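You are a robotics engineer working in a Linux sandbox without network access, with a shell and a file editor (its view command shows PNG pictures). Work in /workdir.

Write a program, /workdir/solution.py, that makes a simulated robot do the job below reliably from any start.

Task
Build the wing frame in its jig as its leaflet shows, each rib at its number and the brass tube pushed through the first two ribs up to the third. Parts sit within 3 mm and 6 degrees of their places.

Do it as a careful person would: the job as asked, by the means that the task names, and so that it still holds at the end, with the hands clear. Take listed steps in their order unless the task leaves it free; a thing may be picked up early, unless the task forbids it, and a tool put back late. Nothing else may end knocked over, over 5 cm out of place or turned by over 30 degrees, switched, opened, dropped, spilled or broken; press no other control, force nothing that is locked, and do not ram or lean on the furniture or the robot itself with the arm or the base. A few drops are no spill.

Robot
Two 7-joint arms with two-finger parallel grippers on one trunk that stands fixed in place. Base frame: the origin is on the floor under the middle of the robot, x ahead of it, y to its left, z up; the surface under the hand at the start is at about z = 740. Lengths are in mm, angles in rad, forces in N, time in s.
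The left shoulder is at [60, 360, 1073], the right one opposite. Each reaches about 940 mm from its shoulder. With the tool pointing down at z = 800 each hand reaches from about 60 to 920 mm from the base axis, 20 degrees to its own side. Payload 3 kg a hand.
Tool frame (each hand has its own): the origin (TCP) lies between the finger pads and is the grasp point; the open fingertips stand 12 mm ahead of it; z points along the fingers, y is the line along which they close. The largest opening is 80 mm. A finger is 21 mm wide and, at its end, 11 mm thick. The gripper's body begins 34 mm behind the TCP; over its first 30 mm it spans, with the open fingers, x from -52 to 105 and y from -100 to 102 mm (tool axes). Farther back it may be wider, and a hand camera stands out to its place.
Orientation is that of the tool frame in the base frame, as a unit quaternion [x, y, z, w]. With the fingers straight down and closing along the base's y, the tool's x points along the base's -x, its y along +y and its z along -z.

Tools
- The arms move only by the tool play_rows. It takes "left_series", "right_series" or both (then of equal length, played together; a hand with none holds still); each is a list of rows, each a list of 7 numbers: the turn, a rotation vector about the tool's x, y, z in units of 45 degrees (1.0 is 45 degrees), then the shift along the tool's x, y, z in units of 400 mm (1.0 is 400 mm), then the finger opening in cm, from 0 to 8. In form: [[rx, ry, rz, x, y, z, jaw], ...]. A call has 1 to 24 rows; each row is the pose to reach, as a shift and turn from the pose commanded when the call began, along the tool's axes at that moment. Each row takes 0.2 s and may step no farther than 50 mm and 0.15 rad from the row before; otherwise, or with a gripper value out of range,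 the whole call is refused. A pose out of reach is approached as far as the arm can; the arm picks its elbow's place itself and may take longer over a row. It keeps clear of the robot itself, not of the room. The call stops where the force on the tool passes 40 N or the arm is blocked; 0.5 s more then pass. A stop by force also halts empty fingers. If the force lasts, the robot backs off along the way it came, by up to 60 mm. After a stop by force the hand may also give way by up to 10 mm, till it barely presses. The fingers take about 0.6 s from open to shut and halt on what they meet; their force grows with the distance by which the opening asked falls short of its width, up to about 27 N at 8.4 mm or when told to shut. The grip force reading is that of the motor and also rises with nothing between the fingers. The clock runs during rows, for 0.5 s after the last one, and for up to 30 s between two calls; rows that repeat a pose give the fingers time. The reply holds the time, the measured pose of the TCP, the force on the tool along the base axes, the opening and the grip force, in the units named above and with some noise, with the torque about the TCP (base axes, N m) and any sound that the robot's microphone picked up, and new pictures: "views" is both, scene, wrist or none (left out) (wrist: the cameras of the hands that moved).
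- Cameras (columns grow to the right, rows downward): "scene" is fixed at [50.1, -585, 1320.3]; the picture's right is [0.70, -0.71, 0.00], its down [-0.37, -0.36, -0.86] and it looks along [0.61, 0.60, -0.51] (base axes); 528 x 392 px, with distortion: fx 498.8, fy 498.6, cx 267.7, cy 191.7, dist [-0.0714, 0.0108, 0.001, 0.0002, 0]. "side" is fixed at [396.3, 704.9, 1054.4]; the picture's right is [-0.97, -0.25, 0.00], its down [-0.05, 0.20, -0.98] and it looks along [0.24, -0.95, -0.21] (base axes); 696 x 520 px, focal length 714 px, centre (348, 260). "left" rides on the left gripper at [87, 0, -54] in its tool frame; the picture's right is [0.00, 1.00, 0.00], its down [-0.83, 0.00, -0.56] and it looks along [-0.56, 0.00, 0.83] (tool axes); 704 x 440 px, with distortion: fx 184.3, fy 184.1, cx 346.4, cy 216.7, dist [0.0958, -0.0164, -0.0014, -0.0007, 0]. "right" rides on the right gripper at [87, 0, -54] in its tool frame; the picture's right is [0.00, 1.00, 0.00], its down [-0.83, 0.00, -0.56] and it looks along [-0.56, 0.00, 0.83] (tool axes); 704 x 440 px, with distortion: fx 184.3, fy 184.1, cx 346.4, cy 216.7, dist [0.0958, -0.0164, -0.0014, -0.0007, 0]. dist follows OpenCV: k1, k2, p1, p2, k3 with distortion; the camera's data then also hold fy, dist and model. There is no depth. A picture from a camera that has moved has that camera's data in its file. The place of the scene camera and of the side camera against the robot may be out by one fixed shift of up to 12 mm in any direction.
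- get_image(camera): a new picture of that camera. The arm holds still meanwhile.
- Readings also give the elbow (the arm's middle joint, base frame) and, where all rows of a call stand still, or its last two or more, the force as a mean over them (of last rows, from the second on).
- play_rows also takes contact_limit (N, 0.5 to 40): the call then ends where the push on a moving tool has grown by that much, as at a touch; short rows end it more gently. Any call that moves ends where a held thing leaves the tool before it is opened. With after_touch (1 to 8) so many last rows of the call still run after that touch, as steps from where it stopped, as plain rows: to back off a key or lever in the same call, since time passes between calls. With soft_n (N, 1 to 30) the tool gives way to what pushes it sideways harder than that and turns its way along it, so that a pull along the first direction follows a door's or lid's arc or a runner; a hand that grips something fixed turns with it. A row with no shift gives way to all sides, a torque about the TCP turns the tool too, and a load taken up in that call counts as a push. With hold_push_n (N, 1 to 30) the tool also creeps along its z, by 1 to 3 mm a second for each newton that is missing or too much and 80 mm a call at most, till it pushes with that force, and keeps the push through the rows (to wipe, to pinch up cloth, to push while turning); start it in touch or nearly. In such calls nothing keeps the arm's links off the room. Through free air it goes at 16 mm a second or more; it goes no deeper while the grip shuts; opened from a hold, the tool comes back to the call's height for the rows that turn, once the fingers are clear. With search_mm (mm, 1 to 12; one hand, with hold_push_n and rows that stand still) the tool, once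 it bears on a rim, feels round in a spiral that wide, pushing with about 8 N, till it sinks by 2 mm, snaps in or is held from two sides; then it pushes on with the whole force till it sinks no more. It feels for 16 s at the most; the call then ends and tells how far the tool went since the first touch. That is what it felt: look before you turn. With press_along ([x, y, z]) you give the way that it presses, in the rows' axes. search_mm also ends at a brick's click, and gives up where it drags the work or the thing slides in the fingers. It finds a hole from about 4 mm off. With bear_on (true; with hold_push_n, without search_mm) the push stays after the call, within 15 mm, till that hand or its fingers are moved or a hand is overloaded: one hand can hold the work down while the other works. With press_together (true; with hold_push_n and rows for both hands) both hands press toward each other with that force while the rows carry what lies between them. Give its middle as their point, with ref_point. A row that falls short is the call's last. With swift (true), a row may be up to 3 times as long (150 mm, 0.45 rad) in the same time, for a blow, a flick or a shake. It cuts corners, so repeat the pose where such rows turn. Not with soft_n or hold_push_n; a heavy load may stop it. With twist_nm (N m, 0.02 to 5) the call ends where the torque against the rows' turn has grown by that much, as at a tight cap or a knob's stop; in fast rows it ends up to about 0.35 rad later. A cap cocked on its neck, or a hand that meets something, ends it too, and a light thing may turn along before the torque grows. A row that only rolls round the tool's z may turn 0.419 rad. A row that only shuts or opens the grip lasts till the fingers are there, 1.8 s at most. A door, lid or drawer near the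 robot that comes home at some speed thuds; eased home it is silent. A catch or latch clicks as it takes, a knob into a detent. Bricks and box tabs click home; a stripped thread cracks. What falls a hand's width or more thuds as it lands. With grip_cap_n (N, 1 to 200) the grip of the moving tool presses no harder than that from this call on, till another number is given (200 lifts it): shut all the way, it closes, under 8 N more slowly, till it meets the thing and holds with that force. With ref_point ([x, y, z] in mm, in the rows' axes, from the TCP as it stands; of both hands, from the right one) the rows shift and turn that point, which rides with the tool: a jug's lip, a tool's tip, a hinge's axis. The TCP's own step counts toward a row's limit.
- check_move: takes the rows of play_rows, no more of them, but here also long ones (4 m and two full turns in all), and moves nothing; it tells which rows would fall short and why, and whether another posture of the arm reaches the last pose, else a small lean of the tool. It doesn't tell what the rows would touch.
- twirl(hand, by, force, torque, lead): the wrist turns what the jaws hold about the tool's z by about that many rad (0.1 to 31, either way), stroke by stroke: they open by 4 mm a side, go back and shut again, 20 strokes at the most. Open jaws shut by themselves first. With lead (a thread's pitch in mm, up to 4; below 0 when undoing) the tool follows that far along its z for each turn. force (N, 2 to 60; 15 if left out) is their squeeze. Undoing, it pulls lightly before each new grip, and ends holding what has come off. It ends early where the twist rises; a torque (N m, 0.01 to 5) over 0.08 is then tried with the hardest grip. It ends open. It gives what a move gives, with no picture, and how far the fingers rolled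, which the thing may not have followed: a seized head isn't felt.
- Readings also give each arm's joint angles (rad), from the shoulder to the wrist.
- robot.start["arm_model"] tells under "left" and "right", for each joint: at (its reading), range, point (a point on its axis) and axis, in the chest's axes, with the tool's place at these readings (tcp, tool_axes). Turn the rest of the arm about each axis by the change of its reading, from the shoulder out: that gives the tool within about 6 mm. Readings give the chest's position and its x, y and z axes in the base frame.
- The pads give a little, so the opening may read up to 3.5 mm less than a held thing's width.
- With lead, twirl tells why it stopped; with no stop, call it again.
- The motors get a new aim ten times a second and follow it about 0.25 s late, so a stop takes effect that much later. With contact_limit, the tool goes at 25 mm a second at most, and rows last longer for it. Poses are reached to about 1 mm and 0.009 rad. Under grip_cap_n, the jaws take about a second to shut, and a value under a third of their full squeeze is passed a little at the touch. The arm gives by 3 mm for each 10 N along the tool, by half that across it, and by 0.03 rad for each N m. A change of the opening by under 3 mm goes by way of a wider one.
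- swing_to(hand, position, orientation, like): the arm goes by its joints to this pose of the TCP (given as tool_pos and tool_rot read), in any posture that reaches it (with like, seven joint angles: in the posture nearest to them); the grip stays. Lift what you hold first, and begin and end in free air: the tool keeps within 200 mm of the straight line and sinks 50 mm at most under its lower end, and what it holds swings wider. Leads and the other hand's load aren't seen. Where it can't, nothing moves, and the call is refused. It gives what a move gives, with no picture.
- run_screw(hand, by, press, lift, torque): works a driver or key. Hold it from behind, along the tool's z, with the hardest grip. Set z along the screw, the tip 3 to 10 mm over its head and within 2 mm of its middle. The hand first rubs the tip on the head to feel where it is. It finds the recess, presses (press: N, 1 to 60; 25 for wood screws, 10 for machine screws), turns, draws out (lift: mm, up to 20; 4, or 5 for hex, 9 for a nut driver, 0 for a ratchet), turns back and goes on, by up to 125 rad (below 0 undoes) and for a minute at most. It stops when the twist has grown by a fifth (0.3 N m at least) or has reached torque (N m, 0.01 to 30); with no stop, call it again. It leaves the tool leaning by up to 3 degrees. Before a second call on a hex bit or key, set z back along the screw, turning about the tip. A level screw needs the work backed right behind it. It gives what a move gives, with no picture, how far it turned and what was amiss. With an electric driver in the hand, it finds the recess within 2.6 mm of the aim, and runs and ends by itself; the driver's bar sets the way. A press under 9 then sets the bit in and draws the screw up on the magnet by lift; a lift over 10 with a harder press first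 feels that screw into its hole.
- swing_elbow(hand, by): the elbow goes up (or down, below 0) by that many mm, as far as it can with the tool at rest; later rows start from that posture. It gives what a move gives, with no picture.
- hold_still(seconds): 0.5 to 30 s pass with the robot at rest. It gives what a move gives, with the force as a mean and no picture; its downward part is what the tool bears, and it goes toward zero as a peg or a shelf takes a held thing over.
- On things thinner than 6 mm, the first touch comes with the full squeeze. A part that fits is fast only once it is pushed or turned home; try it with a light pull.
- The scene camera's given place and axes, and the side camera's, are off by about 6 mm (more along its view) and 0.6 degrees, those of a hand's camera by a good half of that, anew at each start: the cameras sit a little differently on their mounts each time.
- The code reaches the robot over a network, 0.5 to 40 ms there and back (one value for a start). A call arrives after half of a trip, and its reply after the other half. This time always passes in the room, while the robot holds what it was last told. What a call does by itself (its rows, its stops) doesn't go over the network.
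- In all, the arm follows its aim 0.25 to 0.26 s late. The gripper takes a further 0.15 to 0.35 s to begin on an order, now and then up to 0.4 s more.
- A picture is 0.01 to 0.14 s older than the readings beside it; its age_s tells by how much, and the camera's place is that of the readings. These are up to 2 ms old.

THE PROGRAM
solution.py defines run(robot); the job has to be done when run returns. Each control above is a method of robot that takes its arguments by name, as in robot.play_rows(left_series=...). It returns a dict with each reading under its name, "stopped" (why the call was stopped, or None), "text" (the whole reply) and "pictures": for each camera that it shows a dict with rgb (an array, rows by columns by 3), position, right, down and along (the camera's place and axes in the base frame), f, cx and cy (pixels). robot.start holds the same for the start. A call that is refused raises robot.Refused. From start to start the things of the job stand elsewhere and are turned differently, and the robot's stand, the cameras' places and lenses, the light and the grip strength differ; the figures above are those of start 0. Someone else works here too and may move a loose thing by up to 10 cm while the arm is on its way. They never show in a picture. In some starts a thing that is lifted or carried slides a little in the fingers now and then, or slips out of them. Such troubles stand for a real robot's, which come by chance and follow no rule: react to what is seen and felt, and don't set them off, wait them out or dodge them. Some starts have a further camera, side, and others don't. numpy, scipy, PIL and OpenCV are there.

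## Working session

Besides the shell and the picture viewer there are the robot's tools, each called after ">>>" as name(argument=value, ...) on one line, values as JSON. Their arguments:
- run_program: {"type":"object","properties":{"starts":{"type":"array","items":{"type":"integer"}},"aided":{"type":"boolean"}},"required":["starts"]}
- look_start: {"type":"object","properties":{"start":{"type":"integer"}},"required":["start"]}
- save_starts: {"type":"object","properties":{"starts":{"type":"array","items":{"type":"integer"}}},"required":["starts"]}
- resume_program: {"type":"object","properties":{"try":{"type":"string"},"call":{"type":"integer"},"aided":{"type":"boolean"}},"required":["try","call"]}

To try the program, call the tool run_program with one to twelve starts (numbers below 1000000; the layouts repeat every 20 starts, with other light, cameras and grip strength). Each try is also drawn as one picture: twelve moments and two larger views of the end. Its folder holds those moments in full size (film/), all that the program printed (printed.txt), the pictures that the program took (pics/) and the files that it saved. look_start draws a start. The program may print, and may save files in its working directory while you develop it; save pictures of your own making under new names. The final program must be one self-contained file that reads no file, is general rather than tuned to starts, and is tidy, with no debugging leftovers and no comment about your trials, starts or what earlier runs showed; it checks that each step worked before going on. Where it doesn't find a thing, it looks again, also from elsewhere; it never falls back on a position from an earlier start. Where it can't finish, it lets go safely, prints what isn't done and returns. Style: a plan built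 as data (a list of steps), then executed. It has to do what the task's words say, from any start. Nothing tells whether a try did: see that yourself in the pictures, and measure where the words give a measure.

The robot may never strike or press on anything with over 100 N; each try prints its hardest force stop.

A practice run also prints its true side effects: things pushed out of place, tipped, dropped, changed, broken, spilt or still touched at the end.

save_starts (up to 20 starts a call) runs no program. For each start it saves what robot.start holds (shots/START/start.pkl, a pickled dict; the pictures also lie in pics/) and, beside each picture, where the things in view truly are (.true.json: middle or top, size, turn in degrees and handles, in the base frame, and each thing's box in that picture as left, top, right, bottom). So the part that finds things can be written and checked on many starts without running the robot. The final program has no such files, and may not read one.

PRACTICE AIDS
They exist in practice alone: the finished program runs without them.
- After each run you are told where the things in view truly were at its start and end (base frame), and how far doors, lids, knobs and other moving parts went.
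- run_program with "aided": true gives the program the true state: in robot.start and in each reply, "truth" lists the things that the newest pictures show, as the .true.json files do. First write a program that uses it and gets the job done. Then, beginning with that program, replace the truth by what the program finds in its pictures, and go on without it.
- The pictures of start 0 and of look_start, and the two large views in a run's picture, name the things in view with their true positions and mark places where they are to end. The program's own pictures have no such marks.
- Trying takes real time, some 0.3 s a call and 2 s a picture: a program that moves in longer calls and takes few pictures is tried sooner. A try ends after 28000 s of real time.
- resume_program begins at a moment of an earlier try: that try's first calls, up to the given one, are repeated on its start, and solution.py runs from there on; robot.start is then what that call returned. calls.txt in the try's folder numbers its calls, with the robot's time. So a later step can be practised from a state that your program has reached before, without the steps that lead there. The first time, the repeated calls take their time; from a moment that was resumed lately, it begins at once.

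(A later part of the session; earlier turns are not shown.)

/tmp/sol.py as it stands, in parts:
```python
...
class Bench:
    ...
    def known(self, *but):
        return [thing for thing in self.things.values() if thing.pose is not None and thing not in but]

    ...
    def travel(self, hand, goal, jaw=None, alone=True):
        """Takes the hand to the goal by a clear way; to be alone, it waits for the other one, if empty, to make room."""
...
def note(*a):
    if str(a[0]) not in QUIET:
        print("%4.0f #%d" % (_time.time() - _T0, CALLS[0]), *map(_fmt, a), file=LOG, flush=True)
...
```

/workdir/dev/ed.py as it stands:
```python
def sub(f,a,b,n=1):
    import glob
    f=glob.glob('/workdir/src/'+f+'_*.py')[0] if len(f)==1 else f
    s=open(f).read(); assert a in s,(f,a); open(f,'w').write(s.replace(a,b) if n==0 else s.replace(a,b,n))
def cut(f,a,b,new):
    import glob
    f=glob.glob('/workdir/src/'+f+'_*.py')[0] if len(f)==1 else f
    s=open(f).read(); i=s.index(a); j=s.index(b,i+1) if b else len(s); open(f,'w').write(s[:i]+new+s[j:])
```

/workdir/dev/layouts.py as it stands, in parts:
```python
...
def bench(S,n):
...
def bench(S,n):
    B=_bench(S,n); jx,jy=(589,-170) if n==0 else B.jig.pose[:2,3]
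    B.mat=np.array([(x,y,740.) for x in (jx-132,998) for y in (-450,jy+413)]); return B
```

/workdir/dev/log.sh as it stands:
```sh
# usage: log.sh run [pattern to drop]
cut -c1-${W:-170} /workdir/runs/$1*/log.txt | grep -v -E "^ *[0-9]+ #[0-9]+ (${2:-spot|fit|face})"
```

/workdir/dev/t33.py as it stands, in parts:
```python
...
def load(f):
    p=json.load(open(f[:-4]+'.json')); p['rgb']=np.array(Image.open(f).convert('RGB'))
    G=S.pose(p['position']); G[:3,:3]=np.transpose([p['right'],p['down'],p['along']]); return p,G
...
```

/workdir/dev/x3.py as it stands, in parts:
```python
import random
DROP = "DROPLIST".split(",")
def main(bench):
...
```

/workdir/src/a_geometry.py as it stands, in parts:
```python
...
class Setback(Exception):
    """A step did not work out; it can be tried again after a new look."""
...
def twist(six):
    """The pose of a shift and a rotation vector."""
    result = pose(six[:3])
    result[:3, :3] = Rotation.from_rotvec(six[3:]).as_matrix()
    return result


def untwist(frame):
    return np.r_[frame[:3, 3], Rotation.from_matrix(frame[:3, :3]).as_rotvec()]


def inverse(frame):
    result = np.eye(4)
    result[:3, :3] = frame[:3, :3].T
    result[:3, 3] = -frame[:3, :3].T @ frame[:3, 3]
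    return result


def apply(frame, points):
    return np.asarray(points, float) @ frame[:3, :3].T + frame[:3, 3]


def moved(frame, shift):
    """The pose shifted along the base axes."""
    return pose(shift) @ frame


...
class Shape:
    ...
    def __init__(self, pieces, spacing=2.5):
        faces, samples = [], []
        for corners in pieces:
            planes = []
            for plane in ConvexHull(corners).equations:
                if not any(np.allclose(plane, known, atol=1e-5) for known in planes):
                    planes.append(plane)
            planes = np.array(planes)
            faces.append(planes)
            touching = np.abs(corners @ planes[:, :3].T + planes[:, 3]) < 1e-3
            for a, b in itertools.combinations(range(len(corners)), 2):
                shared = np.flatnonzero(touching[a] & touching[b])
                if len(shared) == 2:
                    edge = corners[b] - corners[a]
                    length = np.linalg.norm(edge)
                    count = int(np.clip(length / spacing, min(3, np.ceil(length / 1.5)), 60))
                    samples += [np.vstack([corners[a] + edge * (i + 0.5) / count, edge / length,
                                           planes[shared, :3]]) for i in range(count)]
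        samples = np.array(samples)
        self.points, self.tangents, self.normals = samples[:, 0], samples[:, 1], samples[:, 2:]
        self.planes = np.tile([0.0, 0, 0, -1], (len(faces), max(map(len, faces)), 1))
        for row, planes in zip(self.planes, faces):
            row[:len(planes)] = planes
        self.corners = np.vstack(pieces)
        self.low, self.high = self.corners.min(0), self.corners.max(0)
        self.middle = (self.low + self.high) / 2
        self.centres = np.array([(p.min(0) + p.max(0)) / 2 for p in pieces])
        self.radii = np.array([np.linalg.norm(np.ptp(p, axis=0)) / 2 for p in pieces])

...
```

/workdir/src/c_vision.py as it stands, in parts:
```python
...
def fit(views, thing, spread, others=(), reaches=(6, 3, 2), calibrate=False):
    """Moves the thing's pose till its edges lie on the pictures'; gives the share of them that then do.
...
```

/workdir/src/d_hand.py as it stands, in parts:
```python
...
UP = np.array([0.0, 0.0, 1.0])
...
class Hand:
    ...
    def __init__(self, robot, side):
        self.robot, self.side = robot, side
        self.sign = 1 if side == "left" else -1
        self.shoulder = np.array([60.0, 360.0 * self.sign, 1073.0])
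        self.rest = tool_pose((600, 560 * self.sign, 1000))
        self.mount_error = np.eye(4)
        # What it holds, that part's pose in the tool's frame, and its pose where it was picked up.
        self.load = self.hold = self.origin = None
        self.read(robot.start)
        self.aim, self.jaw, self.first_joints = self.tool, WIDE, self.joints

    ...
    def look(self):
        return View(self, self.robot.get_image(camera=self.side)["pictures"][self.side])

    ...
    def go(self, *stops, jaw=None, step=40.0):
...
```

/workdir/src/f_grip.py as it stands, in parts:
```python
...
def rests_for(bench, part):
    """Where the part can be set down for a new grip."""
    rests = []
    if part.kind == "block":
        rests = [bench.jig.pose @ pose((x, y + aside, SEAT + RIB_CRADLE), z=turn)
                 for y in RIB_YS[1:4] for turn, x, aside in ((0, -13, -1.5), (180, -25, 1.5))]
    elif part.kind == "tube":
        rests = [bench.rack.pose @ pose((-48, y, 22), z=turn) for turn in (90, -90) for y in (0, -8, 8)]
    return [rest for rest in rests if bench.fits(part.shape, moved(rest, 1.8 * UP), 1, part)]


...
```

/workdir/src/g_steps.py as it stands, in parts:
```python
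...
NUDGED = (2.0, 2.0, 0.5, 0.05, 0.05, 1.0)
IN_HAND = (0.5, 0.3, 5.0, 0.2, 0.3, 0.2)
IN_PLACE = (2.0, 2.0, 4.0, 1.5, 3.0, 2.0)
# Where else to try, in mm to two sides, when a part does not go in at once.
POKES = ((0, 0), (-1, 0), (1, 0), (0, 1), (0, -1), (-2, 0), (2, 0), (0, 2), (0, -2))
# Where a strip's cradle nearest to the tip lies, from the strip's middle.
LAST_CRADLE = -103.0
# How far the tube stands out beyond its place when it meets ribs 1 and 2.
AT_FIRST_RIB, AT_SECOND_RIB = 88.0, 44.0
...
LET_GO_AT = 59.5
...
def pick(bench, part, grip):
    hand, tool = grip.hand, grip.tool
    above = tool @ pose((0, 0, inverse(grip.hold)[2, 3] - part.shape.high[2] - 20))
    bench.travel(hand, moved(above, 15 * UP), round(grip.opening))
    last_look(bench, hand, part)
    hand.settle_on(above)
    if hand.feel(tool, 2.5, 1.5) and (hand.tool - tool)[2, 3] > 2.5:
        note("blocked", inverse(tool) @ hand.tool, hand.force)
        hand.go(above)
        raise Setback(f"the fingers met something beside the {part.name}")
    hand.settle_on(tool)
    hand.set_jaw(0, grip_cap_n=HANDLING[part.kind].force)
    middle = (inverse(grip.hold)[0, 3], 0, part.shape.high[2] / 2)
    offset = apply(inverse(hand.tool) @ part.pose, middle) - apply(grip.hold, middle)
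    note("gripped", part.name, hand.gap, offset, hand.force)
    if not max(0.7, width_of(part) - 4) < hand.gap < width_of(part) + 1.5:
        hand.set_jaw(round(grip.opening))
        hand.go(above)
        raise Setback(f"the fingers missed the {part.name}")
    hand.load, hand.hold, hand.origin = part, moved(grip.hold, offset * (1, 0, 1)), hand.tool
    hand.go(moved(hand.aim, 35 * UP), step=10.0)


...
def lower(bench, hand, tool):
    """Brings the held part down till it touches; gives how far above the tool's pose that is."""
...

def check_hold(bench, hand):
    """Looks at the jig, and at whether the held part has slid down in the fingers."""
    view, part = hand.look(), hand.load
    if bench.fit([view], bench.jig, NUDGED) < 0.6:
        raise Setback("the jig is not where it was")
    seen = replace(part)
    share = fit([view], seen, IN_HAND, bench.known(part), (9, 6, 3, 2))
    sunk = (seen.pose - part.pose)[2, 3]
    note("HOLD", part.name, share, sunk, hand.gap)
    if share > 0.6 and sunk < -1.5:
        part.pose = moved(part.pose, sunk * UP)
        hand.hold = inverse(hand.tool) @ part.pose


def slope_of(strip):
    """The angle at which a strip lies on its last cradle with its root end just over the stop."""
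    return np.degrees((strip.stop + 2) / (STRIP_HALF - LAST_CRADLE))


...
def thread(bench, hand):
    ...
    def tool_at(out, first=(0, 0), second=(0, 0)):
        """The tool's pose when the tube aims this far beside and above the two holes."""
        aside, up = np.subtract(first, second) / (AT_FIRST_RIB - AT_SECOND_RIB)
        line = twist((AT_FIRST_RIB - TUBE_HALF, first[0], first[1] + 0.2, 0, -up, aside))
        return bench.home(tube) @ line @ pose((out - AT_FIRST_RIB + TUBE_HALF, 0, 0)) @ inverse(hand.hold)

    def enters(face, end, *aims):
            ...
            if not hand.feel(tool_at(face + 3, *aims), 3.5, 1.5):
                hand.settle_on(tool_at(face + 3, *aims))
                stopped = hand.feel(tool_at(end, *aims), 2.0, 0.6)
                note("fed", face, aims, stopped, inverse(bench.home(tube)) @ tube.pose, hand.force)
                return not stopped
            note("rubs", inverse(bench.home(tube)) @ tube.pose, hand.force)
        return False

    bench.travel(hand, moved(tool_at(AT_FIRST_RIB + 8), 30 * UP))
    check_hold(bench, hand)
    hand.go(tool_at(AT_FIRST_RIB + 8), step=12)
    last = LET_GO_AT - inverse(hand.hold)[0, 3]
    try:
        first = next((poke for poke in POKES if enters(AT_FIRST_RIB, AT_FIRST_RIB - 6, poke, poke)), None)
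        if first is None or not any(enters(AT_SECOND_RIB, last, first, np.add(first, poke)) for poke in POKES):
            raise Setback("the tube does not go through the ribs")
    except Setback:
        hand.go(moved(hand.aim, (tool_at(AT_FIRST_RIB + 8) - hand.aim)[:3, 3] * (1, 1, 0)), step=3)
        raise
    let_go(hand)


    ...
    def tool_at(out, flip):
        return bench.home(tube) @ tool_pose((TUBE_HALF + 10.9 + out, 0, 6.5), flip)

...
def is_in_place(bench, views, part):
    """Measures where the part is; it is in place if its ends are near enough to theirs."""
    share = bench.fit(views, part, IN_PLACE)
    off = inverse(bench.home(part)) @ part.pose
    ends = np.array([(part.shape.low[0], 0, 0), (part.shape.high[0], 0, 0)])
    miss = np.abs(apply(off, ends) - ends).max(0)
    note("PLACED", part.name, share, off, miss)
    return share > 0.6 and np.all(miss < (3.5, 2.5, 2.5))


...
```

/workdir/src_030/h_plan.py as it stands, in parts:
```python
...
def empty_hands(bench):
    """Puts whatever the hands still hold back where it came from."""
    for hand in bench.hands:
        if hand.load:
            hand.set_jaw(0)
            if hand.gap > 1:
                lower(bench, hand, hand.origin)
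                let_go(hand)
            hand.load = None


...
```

```bash
cd /workdir/dev; cat > /tmp/e1.py <<'EOF'
from ed import *
sub('f','moved(rest, 1.8 * UP), 1, part)]','moved(rest, 1.8 * UP), 0.3, part)]')
sub('g','IN_HAND = (0.5, 0.3, 5.0, 0.2, 0.3, 0.2)\n','SLID = (0.5, 0.3, 5.0, 0.2, 0.3, 0.2)\nSWUNG = (0.5, 0.3, 3.0, 0.2, 5.0, 0.2)\n')
cut('g','def check_hold','def slope_of','''def check_hold(bench, hand):
    """Looks at the jig, and at whether the held part has slid in the fingers; tells whether it has."""
    view, part = hand.look(), hand.load
    if bench.fit([view], bench.jig, NUDGED) < 0.6:
        raise Setback("the jig is not where it was")
    seen, swings = replace(part), part.kind == "tube"
    share = fit([view], seen, SWUNG if swings else SLID, bench.known(part), (9, 6, 3, 2))
    slide = twist(untwist(inverse(part.pose) @ seen.pose) * (0, 0, 1, 0, swings, 0))
    sunk = apply(slide, part.shape.ends)[:, 2]
    note("HOLD", part.name, share, sunk, hand.gap)
    if share > 0.6 and sunk.min() < -1.5 or share > 0.8 and swings and sunk.max() > 2.5:
        part.pose, hand.hold = part.pose @ slide, hand.hold @ slide
        return True
    return False


''')
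sub('a','        self.centres =','        self.ends = np.array([(self.low[0], 0, 0), (self.high[0], 0, 0)])\n        self.centres =')
sub('g','''    ends = np.array([(part.shape.low[0], 0, 0), (part.shape.high[0], 0, 0)])
    miss = np.abs(apply(off, ends) - ends).max(0)''','''    miss = np.abs(apply(off, part.shape.ends) - part.shape.ends).max(0)''')
sub('g','''POKES = ((0, 0), (-1, 0), (1, 0), (0, 1), (0, -1), (-2, 0), (2, 0), (0, 2), (0, -2))
''','''POKES = ((0, 0), (-1, 0), (1, 0), (0, 1), (0, -1), (-2, 0), (2, 0), (0, 2), (0, -2))
HOLE_POKES = ((0, 0), (0, 1), (0, -1), (-1, 0), (1, 0), (0, 2), (0, -2), (-1, 1.3), (1, 1.3), (-1, -1.3), (1, -1.3),
              (-2, 0), (2, 0), (0, 3), (0, -3))
''')
cut('g','    bench.travel(hand, moved(tool_at(AT_FIRST_RIB + 8), 30 * UP))','    except Setback:','''    def first_hole():
        """Where the tube has to aim to enter rib 1. The search starts anew when the tube has slid in the fingers."""
        pokes = iter(HOLE_POKES)
        for _ in range(2 * len(HOLE_POKES)):
            hand.go(tool_at(AT_FIRST_RIB + 8), step=12)
            if check_hold(bench, hand):
                pokes = iter(HOLE_POKES)
                hand.go(tool_at(AT_FIRST_RIB + 8), step=6)
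            poke = next(pokes, None)
            if poke is None or enters(AT_FIRST_RIB, AT_FIRST_RIB - 6, poke, poke):
                return poke
            hand.go(tool_at(AT_FIRST_RIB + 8, poke, poke), step=6)
        return None

    bench.travel(hand, moved(tool_at(AT_FIRST_RIB + 8), 30 * UP))
    check_hold(bench, hand)
    last = LET_GO_AT - inverse(hand.hold)[0, 3]
    try:
        first = first_hole()
        if first is None or not any(enters(AT_SECOND_RIB, last, first, np.add(first, poke)) for poke in HOLE_POKES):
            raise Setback("the tube does not go through the ribs")
''')
sub('d',"that part's pose in the tool's frame, and its pose where it was picked up.","that part's pose in the tool's frame, and its pose where it was picked up.")
sub('g','moved(grip.hold, offset * (1, 0, 1)), hand.tool\n','moved(grip.hold, offset * (1, 0, 1)), part.pose\n')
sub('h','lower(bench, hand, hand.origin)','lower(bench, hand, hand.origin @ inverse(hand.hold))')
EOF
PYTHONPATH=. python /tmp/e1.py; cd ..; sh dev/build.sh "$(sed 's/DROPLIST/rib,tube,upper spar/' dev/x3.py)"; sed -n '/^def thread/,/^def push_home/p' src/g_steps.py
```

```text
def thread(bench, hand):
    """Feeds the held tube through ribs 1 and 2 as far as the fingers have room."""
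    tube = hand.load

    def tool_at(out, first=(0, 0), second=(0, 0)):
        """The tool's pose when the tube aims this far beside and above the two holes."""
        aside, up = np.subtract(first, second) / (AT_FIRST_RIB - AT_SECOND_RIB)
        line = twist((AT_FIRST_RIB - TUBE_HALF, first[0], first[1] + 0.2, 0, -up, aside))
        return bench.home(tube) @ line @ pose((out - AT_FIRST_RIB + TUBE_HALF, 0, 0)) @ inverse(hand.hold)

    def enters(face, end, *aims):
        for _ in range(3):
            if not hand.feel(tool_at(face + 3, *aims), 3.5, 1.5):
                hand.settle_on(tool_at(face + 3, *aims))
                stopped = hand.feel(tool_at(end, *aims), 2.0, 0.6)
                note("fed", face, aims, stopped, inverse(bench.home(tube)) @ tube.pose, hand.force)
                return not stopped
            note("rubs", inverse(bench.home(tube)) @ tube.pose, hand.force)
        return False

    def first_hole():
        """Where the tube has to aim to enter rib 1. The search starts anew when the tube has slid in the fingers."""
        pokes = iter(HOLE_POKES)
        for _ in range(2 * len(HOLE_POKES)):
            hand.go(tool_at(AT_FIRST_RIB + 8), step=12)
            if check_hold(bench, hand):
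                pokes = iter(HOLE_POKES)
                hand.go(tool_at(AT_FIRST_RIB + 8), step=6)
            poke = next(pokes, None)
            if poke is None or enters(AT_FIRST_RIB, AT_FIRST_RIB - 6, poke, poke):
                return poke
            hand.go(tool_at(AT_FIRST_RIB + 8, poke, poke), step=6)
        return None

    bench.travel(hand, moved(tool_at(AT_FIRST_RIB + 8), 30 * UP))
    check_hold(bench, hand)
    last = LET_GO_AT - inverse(hand.hold)[0, 3]
    try:
        first = first_hole()
        if first is None or not any(enters(AT_SECOND_RIB, last, first, np.add(first, poke)) for poke in HOLE_POKES):
            raise Setback("the tube does not go through the ribs")
    except Setback:
        hand.go(moved(hand.aim, (tool_at(AT_FIRST_RIB + 8) - hand.aim)[:3, 3] * (1, 1, 0)), step=3)
        raise
    let_go(hand)


def push_home(bench, tube):
```

>>> run_program(starts=[43,46], aided=true)

```text
start 43: the program ran to its end; ended at 42 s after 21 calls; force stops 0; side effects: none; picture: runs/034_start43/film.png
truly, at the start (base frame, mm): wing jig middle [639.0, -120.0, 763.0], turned -90.0 degrees; first rib middle [646.0, 198.0, 762.0], turned -10.0 degrees; second rib middle [740.0, 179.0, 762.0], turned -10.0 degrees; third rib middle [582.0, 206.0, 762.0], turned -10.0 degrees; fourth rib middle [676.0, 187.0, 762.0], turned -10.0 degrees; fifth rib middle [550.0, 208.0, 762.0], turned -10.0 degrees; sixth rib middle [707.0, 177.0, 762.0], turned -10.0 degrees; seventh rib middle [612.0, 192.0, 762.0], turned -10.0 degrees; spruce spar middle [785.0, -109.0, 761.0], turned -90.0 degrees; spruce spar middle [808.0, -109.0, 761.0], turned -90.0 degrees; balsa leading edge middle [831.0, -109.0, 763.0], turned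 -90.0 degrees; balsa trailing edge middle [858.0, -109.0, 761.0], turned -90.0 degrees; brass joiner tube middle [762.0, -108.0, 762.0], turned -90.0 degrees; balsa tip block middle [809.0, 211.0, 750.0], turned 21.0 degrees; brass nose weight middle [580.0, -420.0, 752.0], turned -90.0 degrees; rib holder middle [643.0, 184.0, 749.0], turned -10.0 degrees
truly, at the end (base frame, mm): wing jig middle [639.0, -120.0, 763.0], turned -90.0 degrees; first rib middle [646.0, 198.0, 762.0], turned -10.0 degrees; second rib middle [740.0, 179.0, 762.0], turned -10.0 degrees; third rib middle [582.0, 206.0, 762.0], turned -10.0 degrees; fourth rib middle [676.0, 187.0, 762.0], turned -10.0 degrees; fifth rib middle [550.0, 208.0, 762.0], turned -10.0 degrees; sixth rib middle [707.0, 177.0, 762.0], turned -10.0 degrees; seventh rib middle [612.0, 192.0, 762.0], turned -10.0 degrees; spruce spar middle [785.0, -109.0, 761.0], turned -90.0 degrees; spruce spar middle [808.0, -109.0, 761.0], turned -90.0 degrees; balsa leading edge middle [831.0, -109.0, 763.0], turned -90.0 degrees; balsa trailing edge middle [858.0, -109.0, 761.0], turned -90.0 degrees; brass joiner tube middle [762.0, -108.0, 762.0], turned -90.0 degrees; balsa tip block middle [809.0, 211.0, 750.0], turned 21.0 degrees; stick holder middle [810.0, -109.0, 751.0], turned -90.0 degrees; yellow flight battery middle [655.0, -420.0, 752.0], turned -86.0 degrees
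truly, parts that move: brown mailer right lid wing turns from 90 (shut) to 0 (open) degrees: 0 at the start, 0 to 0 on the way, 0 at the end; brown mailer right back ear turns from 90 (shut) to 0 (open) degrees: 0 at the start, 0 to 0 on the way, 0 at the end

start 46: the program ran to its end; ended at 2073 s after 839 calls; force stops 0; side effects: none; picture: runs/034_start46/film.png
truly, at the start (base frame, mm): wing jig middle [539.0, -70.0, 763.0], turned -90.0 degrees; first rib middle [549.0, 253.0, 762.0], turned 1.0 degrees; second rib middle [645.0, 252.0, 762.0], turned 1.0 degrees; third rib middle [485.0, 247.0, 762.0], turned 1.0 degrees; fourth rib middle [581.0, 247.0, 762.0], turned 1.0 degrees; fifth rib middle [453.0, 243.0, 762.0], turned 1.0 degrees; sixth rib middle [613.0, 244.0, 762.0], turned 1.0 degrees; seventh rib middle [517.0, 240.0, 762.0], turned 1.0 degrees; spruce spar middle [691.0, -52.0, 761.0], turned -92.0 degrees; spruce spar middle [714.0, -53.0, 761.0], turned -92.0 degrees; balsa leading edge middle [737.0, -54.0, 763.0], turned -92.0 degrees; balsa trailing edge middle [764.0, -55.0, 761.0], turned -92.0 degrees; brass joiner tube middle [668.0, -51.0, 762.0], turned -92.0 degrees; balsa tip block middle [720.0, 199.0, 750.0], turned -17.0 degrees; rib holder middle [550.0, 238.0, 749.0], turned 1.0 degrees; stick holder middle [716.0, -53.0, 751.0], turned -92.0 degrees
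truly, at the end (base frame, mm): wing jig middle [539.0, -72.0, 763.0], turned -90.0 degrees; first rib middle [549.0, 253.0, 762.0], turned 1.0 degrees; second rib middle [645.0, 252.0, 762.0], turned 1.0 degrees; third rib middle [485.0, 247.0, 762.0], turned 1.0 degrees; fourth rib middle [581.0, 247.0, 762.0], turned 1.0 degrees; fifth rib middle [453.0, 243.0, 762.0], turned 1.0 degrees; sixth rib middle [613.0, 244.0, 762.0], turned 1.0 degrees; seventh rib middle [517.0, 240.0, 762.0], turned 1.0 degrees; spruce spar middle [567.0, -52.0, 768.0], turned -91.0 degrees; spruce spar middle [504.0, -61.0, 770.0], turned -90.0 degrees; balsa leading edge middle [726.0, -53.0, 763.0], turned -92.0 degrees; balsa trailing edge middle [764.0, -55.0, 761.0], turned -92.0 degrees; brass joiner tube middle [607.0, 27.0, 765.0], turned -85.0 degrees; balsa tip block middle [720.0, 199.0, 750.0], turned -17.0 degrees; rib holder middle [550.0, 238.0, 749.0], turned 1.0 degrees; brown mailer right lid wing middle [535.0, 589.0, 741.0], turned to 0.0 degrees (shut 90.0, open 0.0)
truly, parts that move: brown mailer right lid wing turns from 90 (shut) to 0 (open) degrees: 0 at the start, 0 to 0 on the way, 0 at the end
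```

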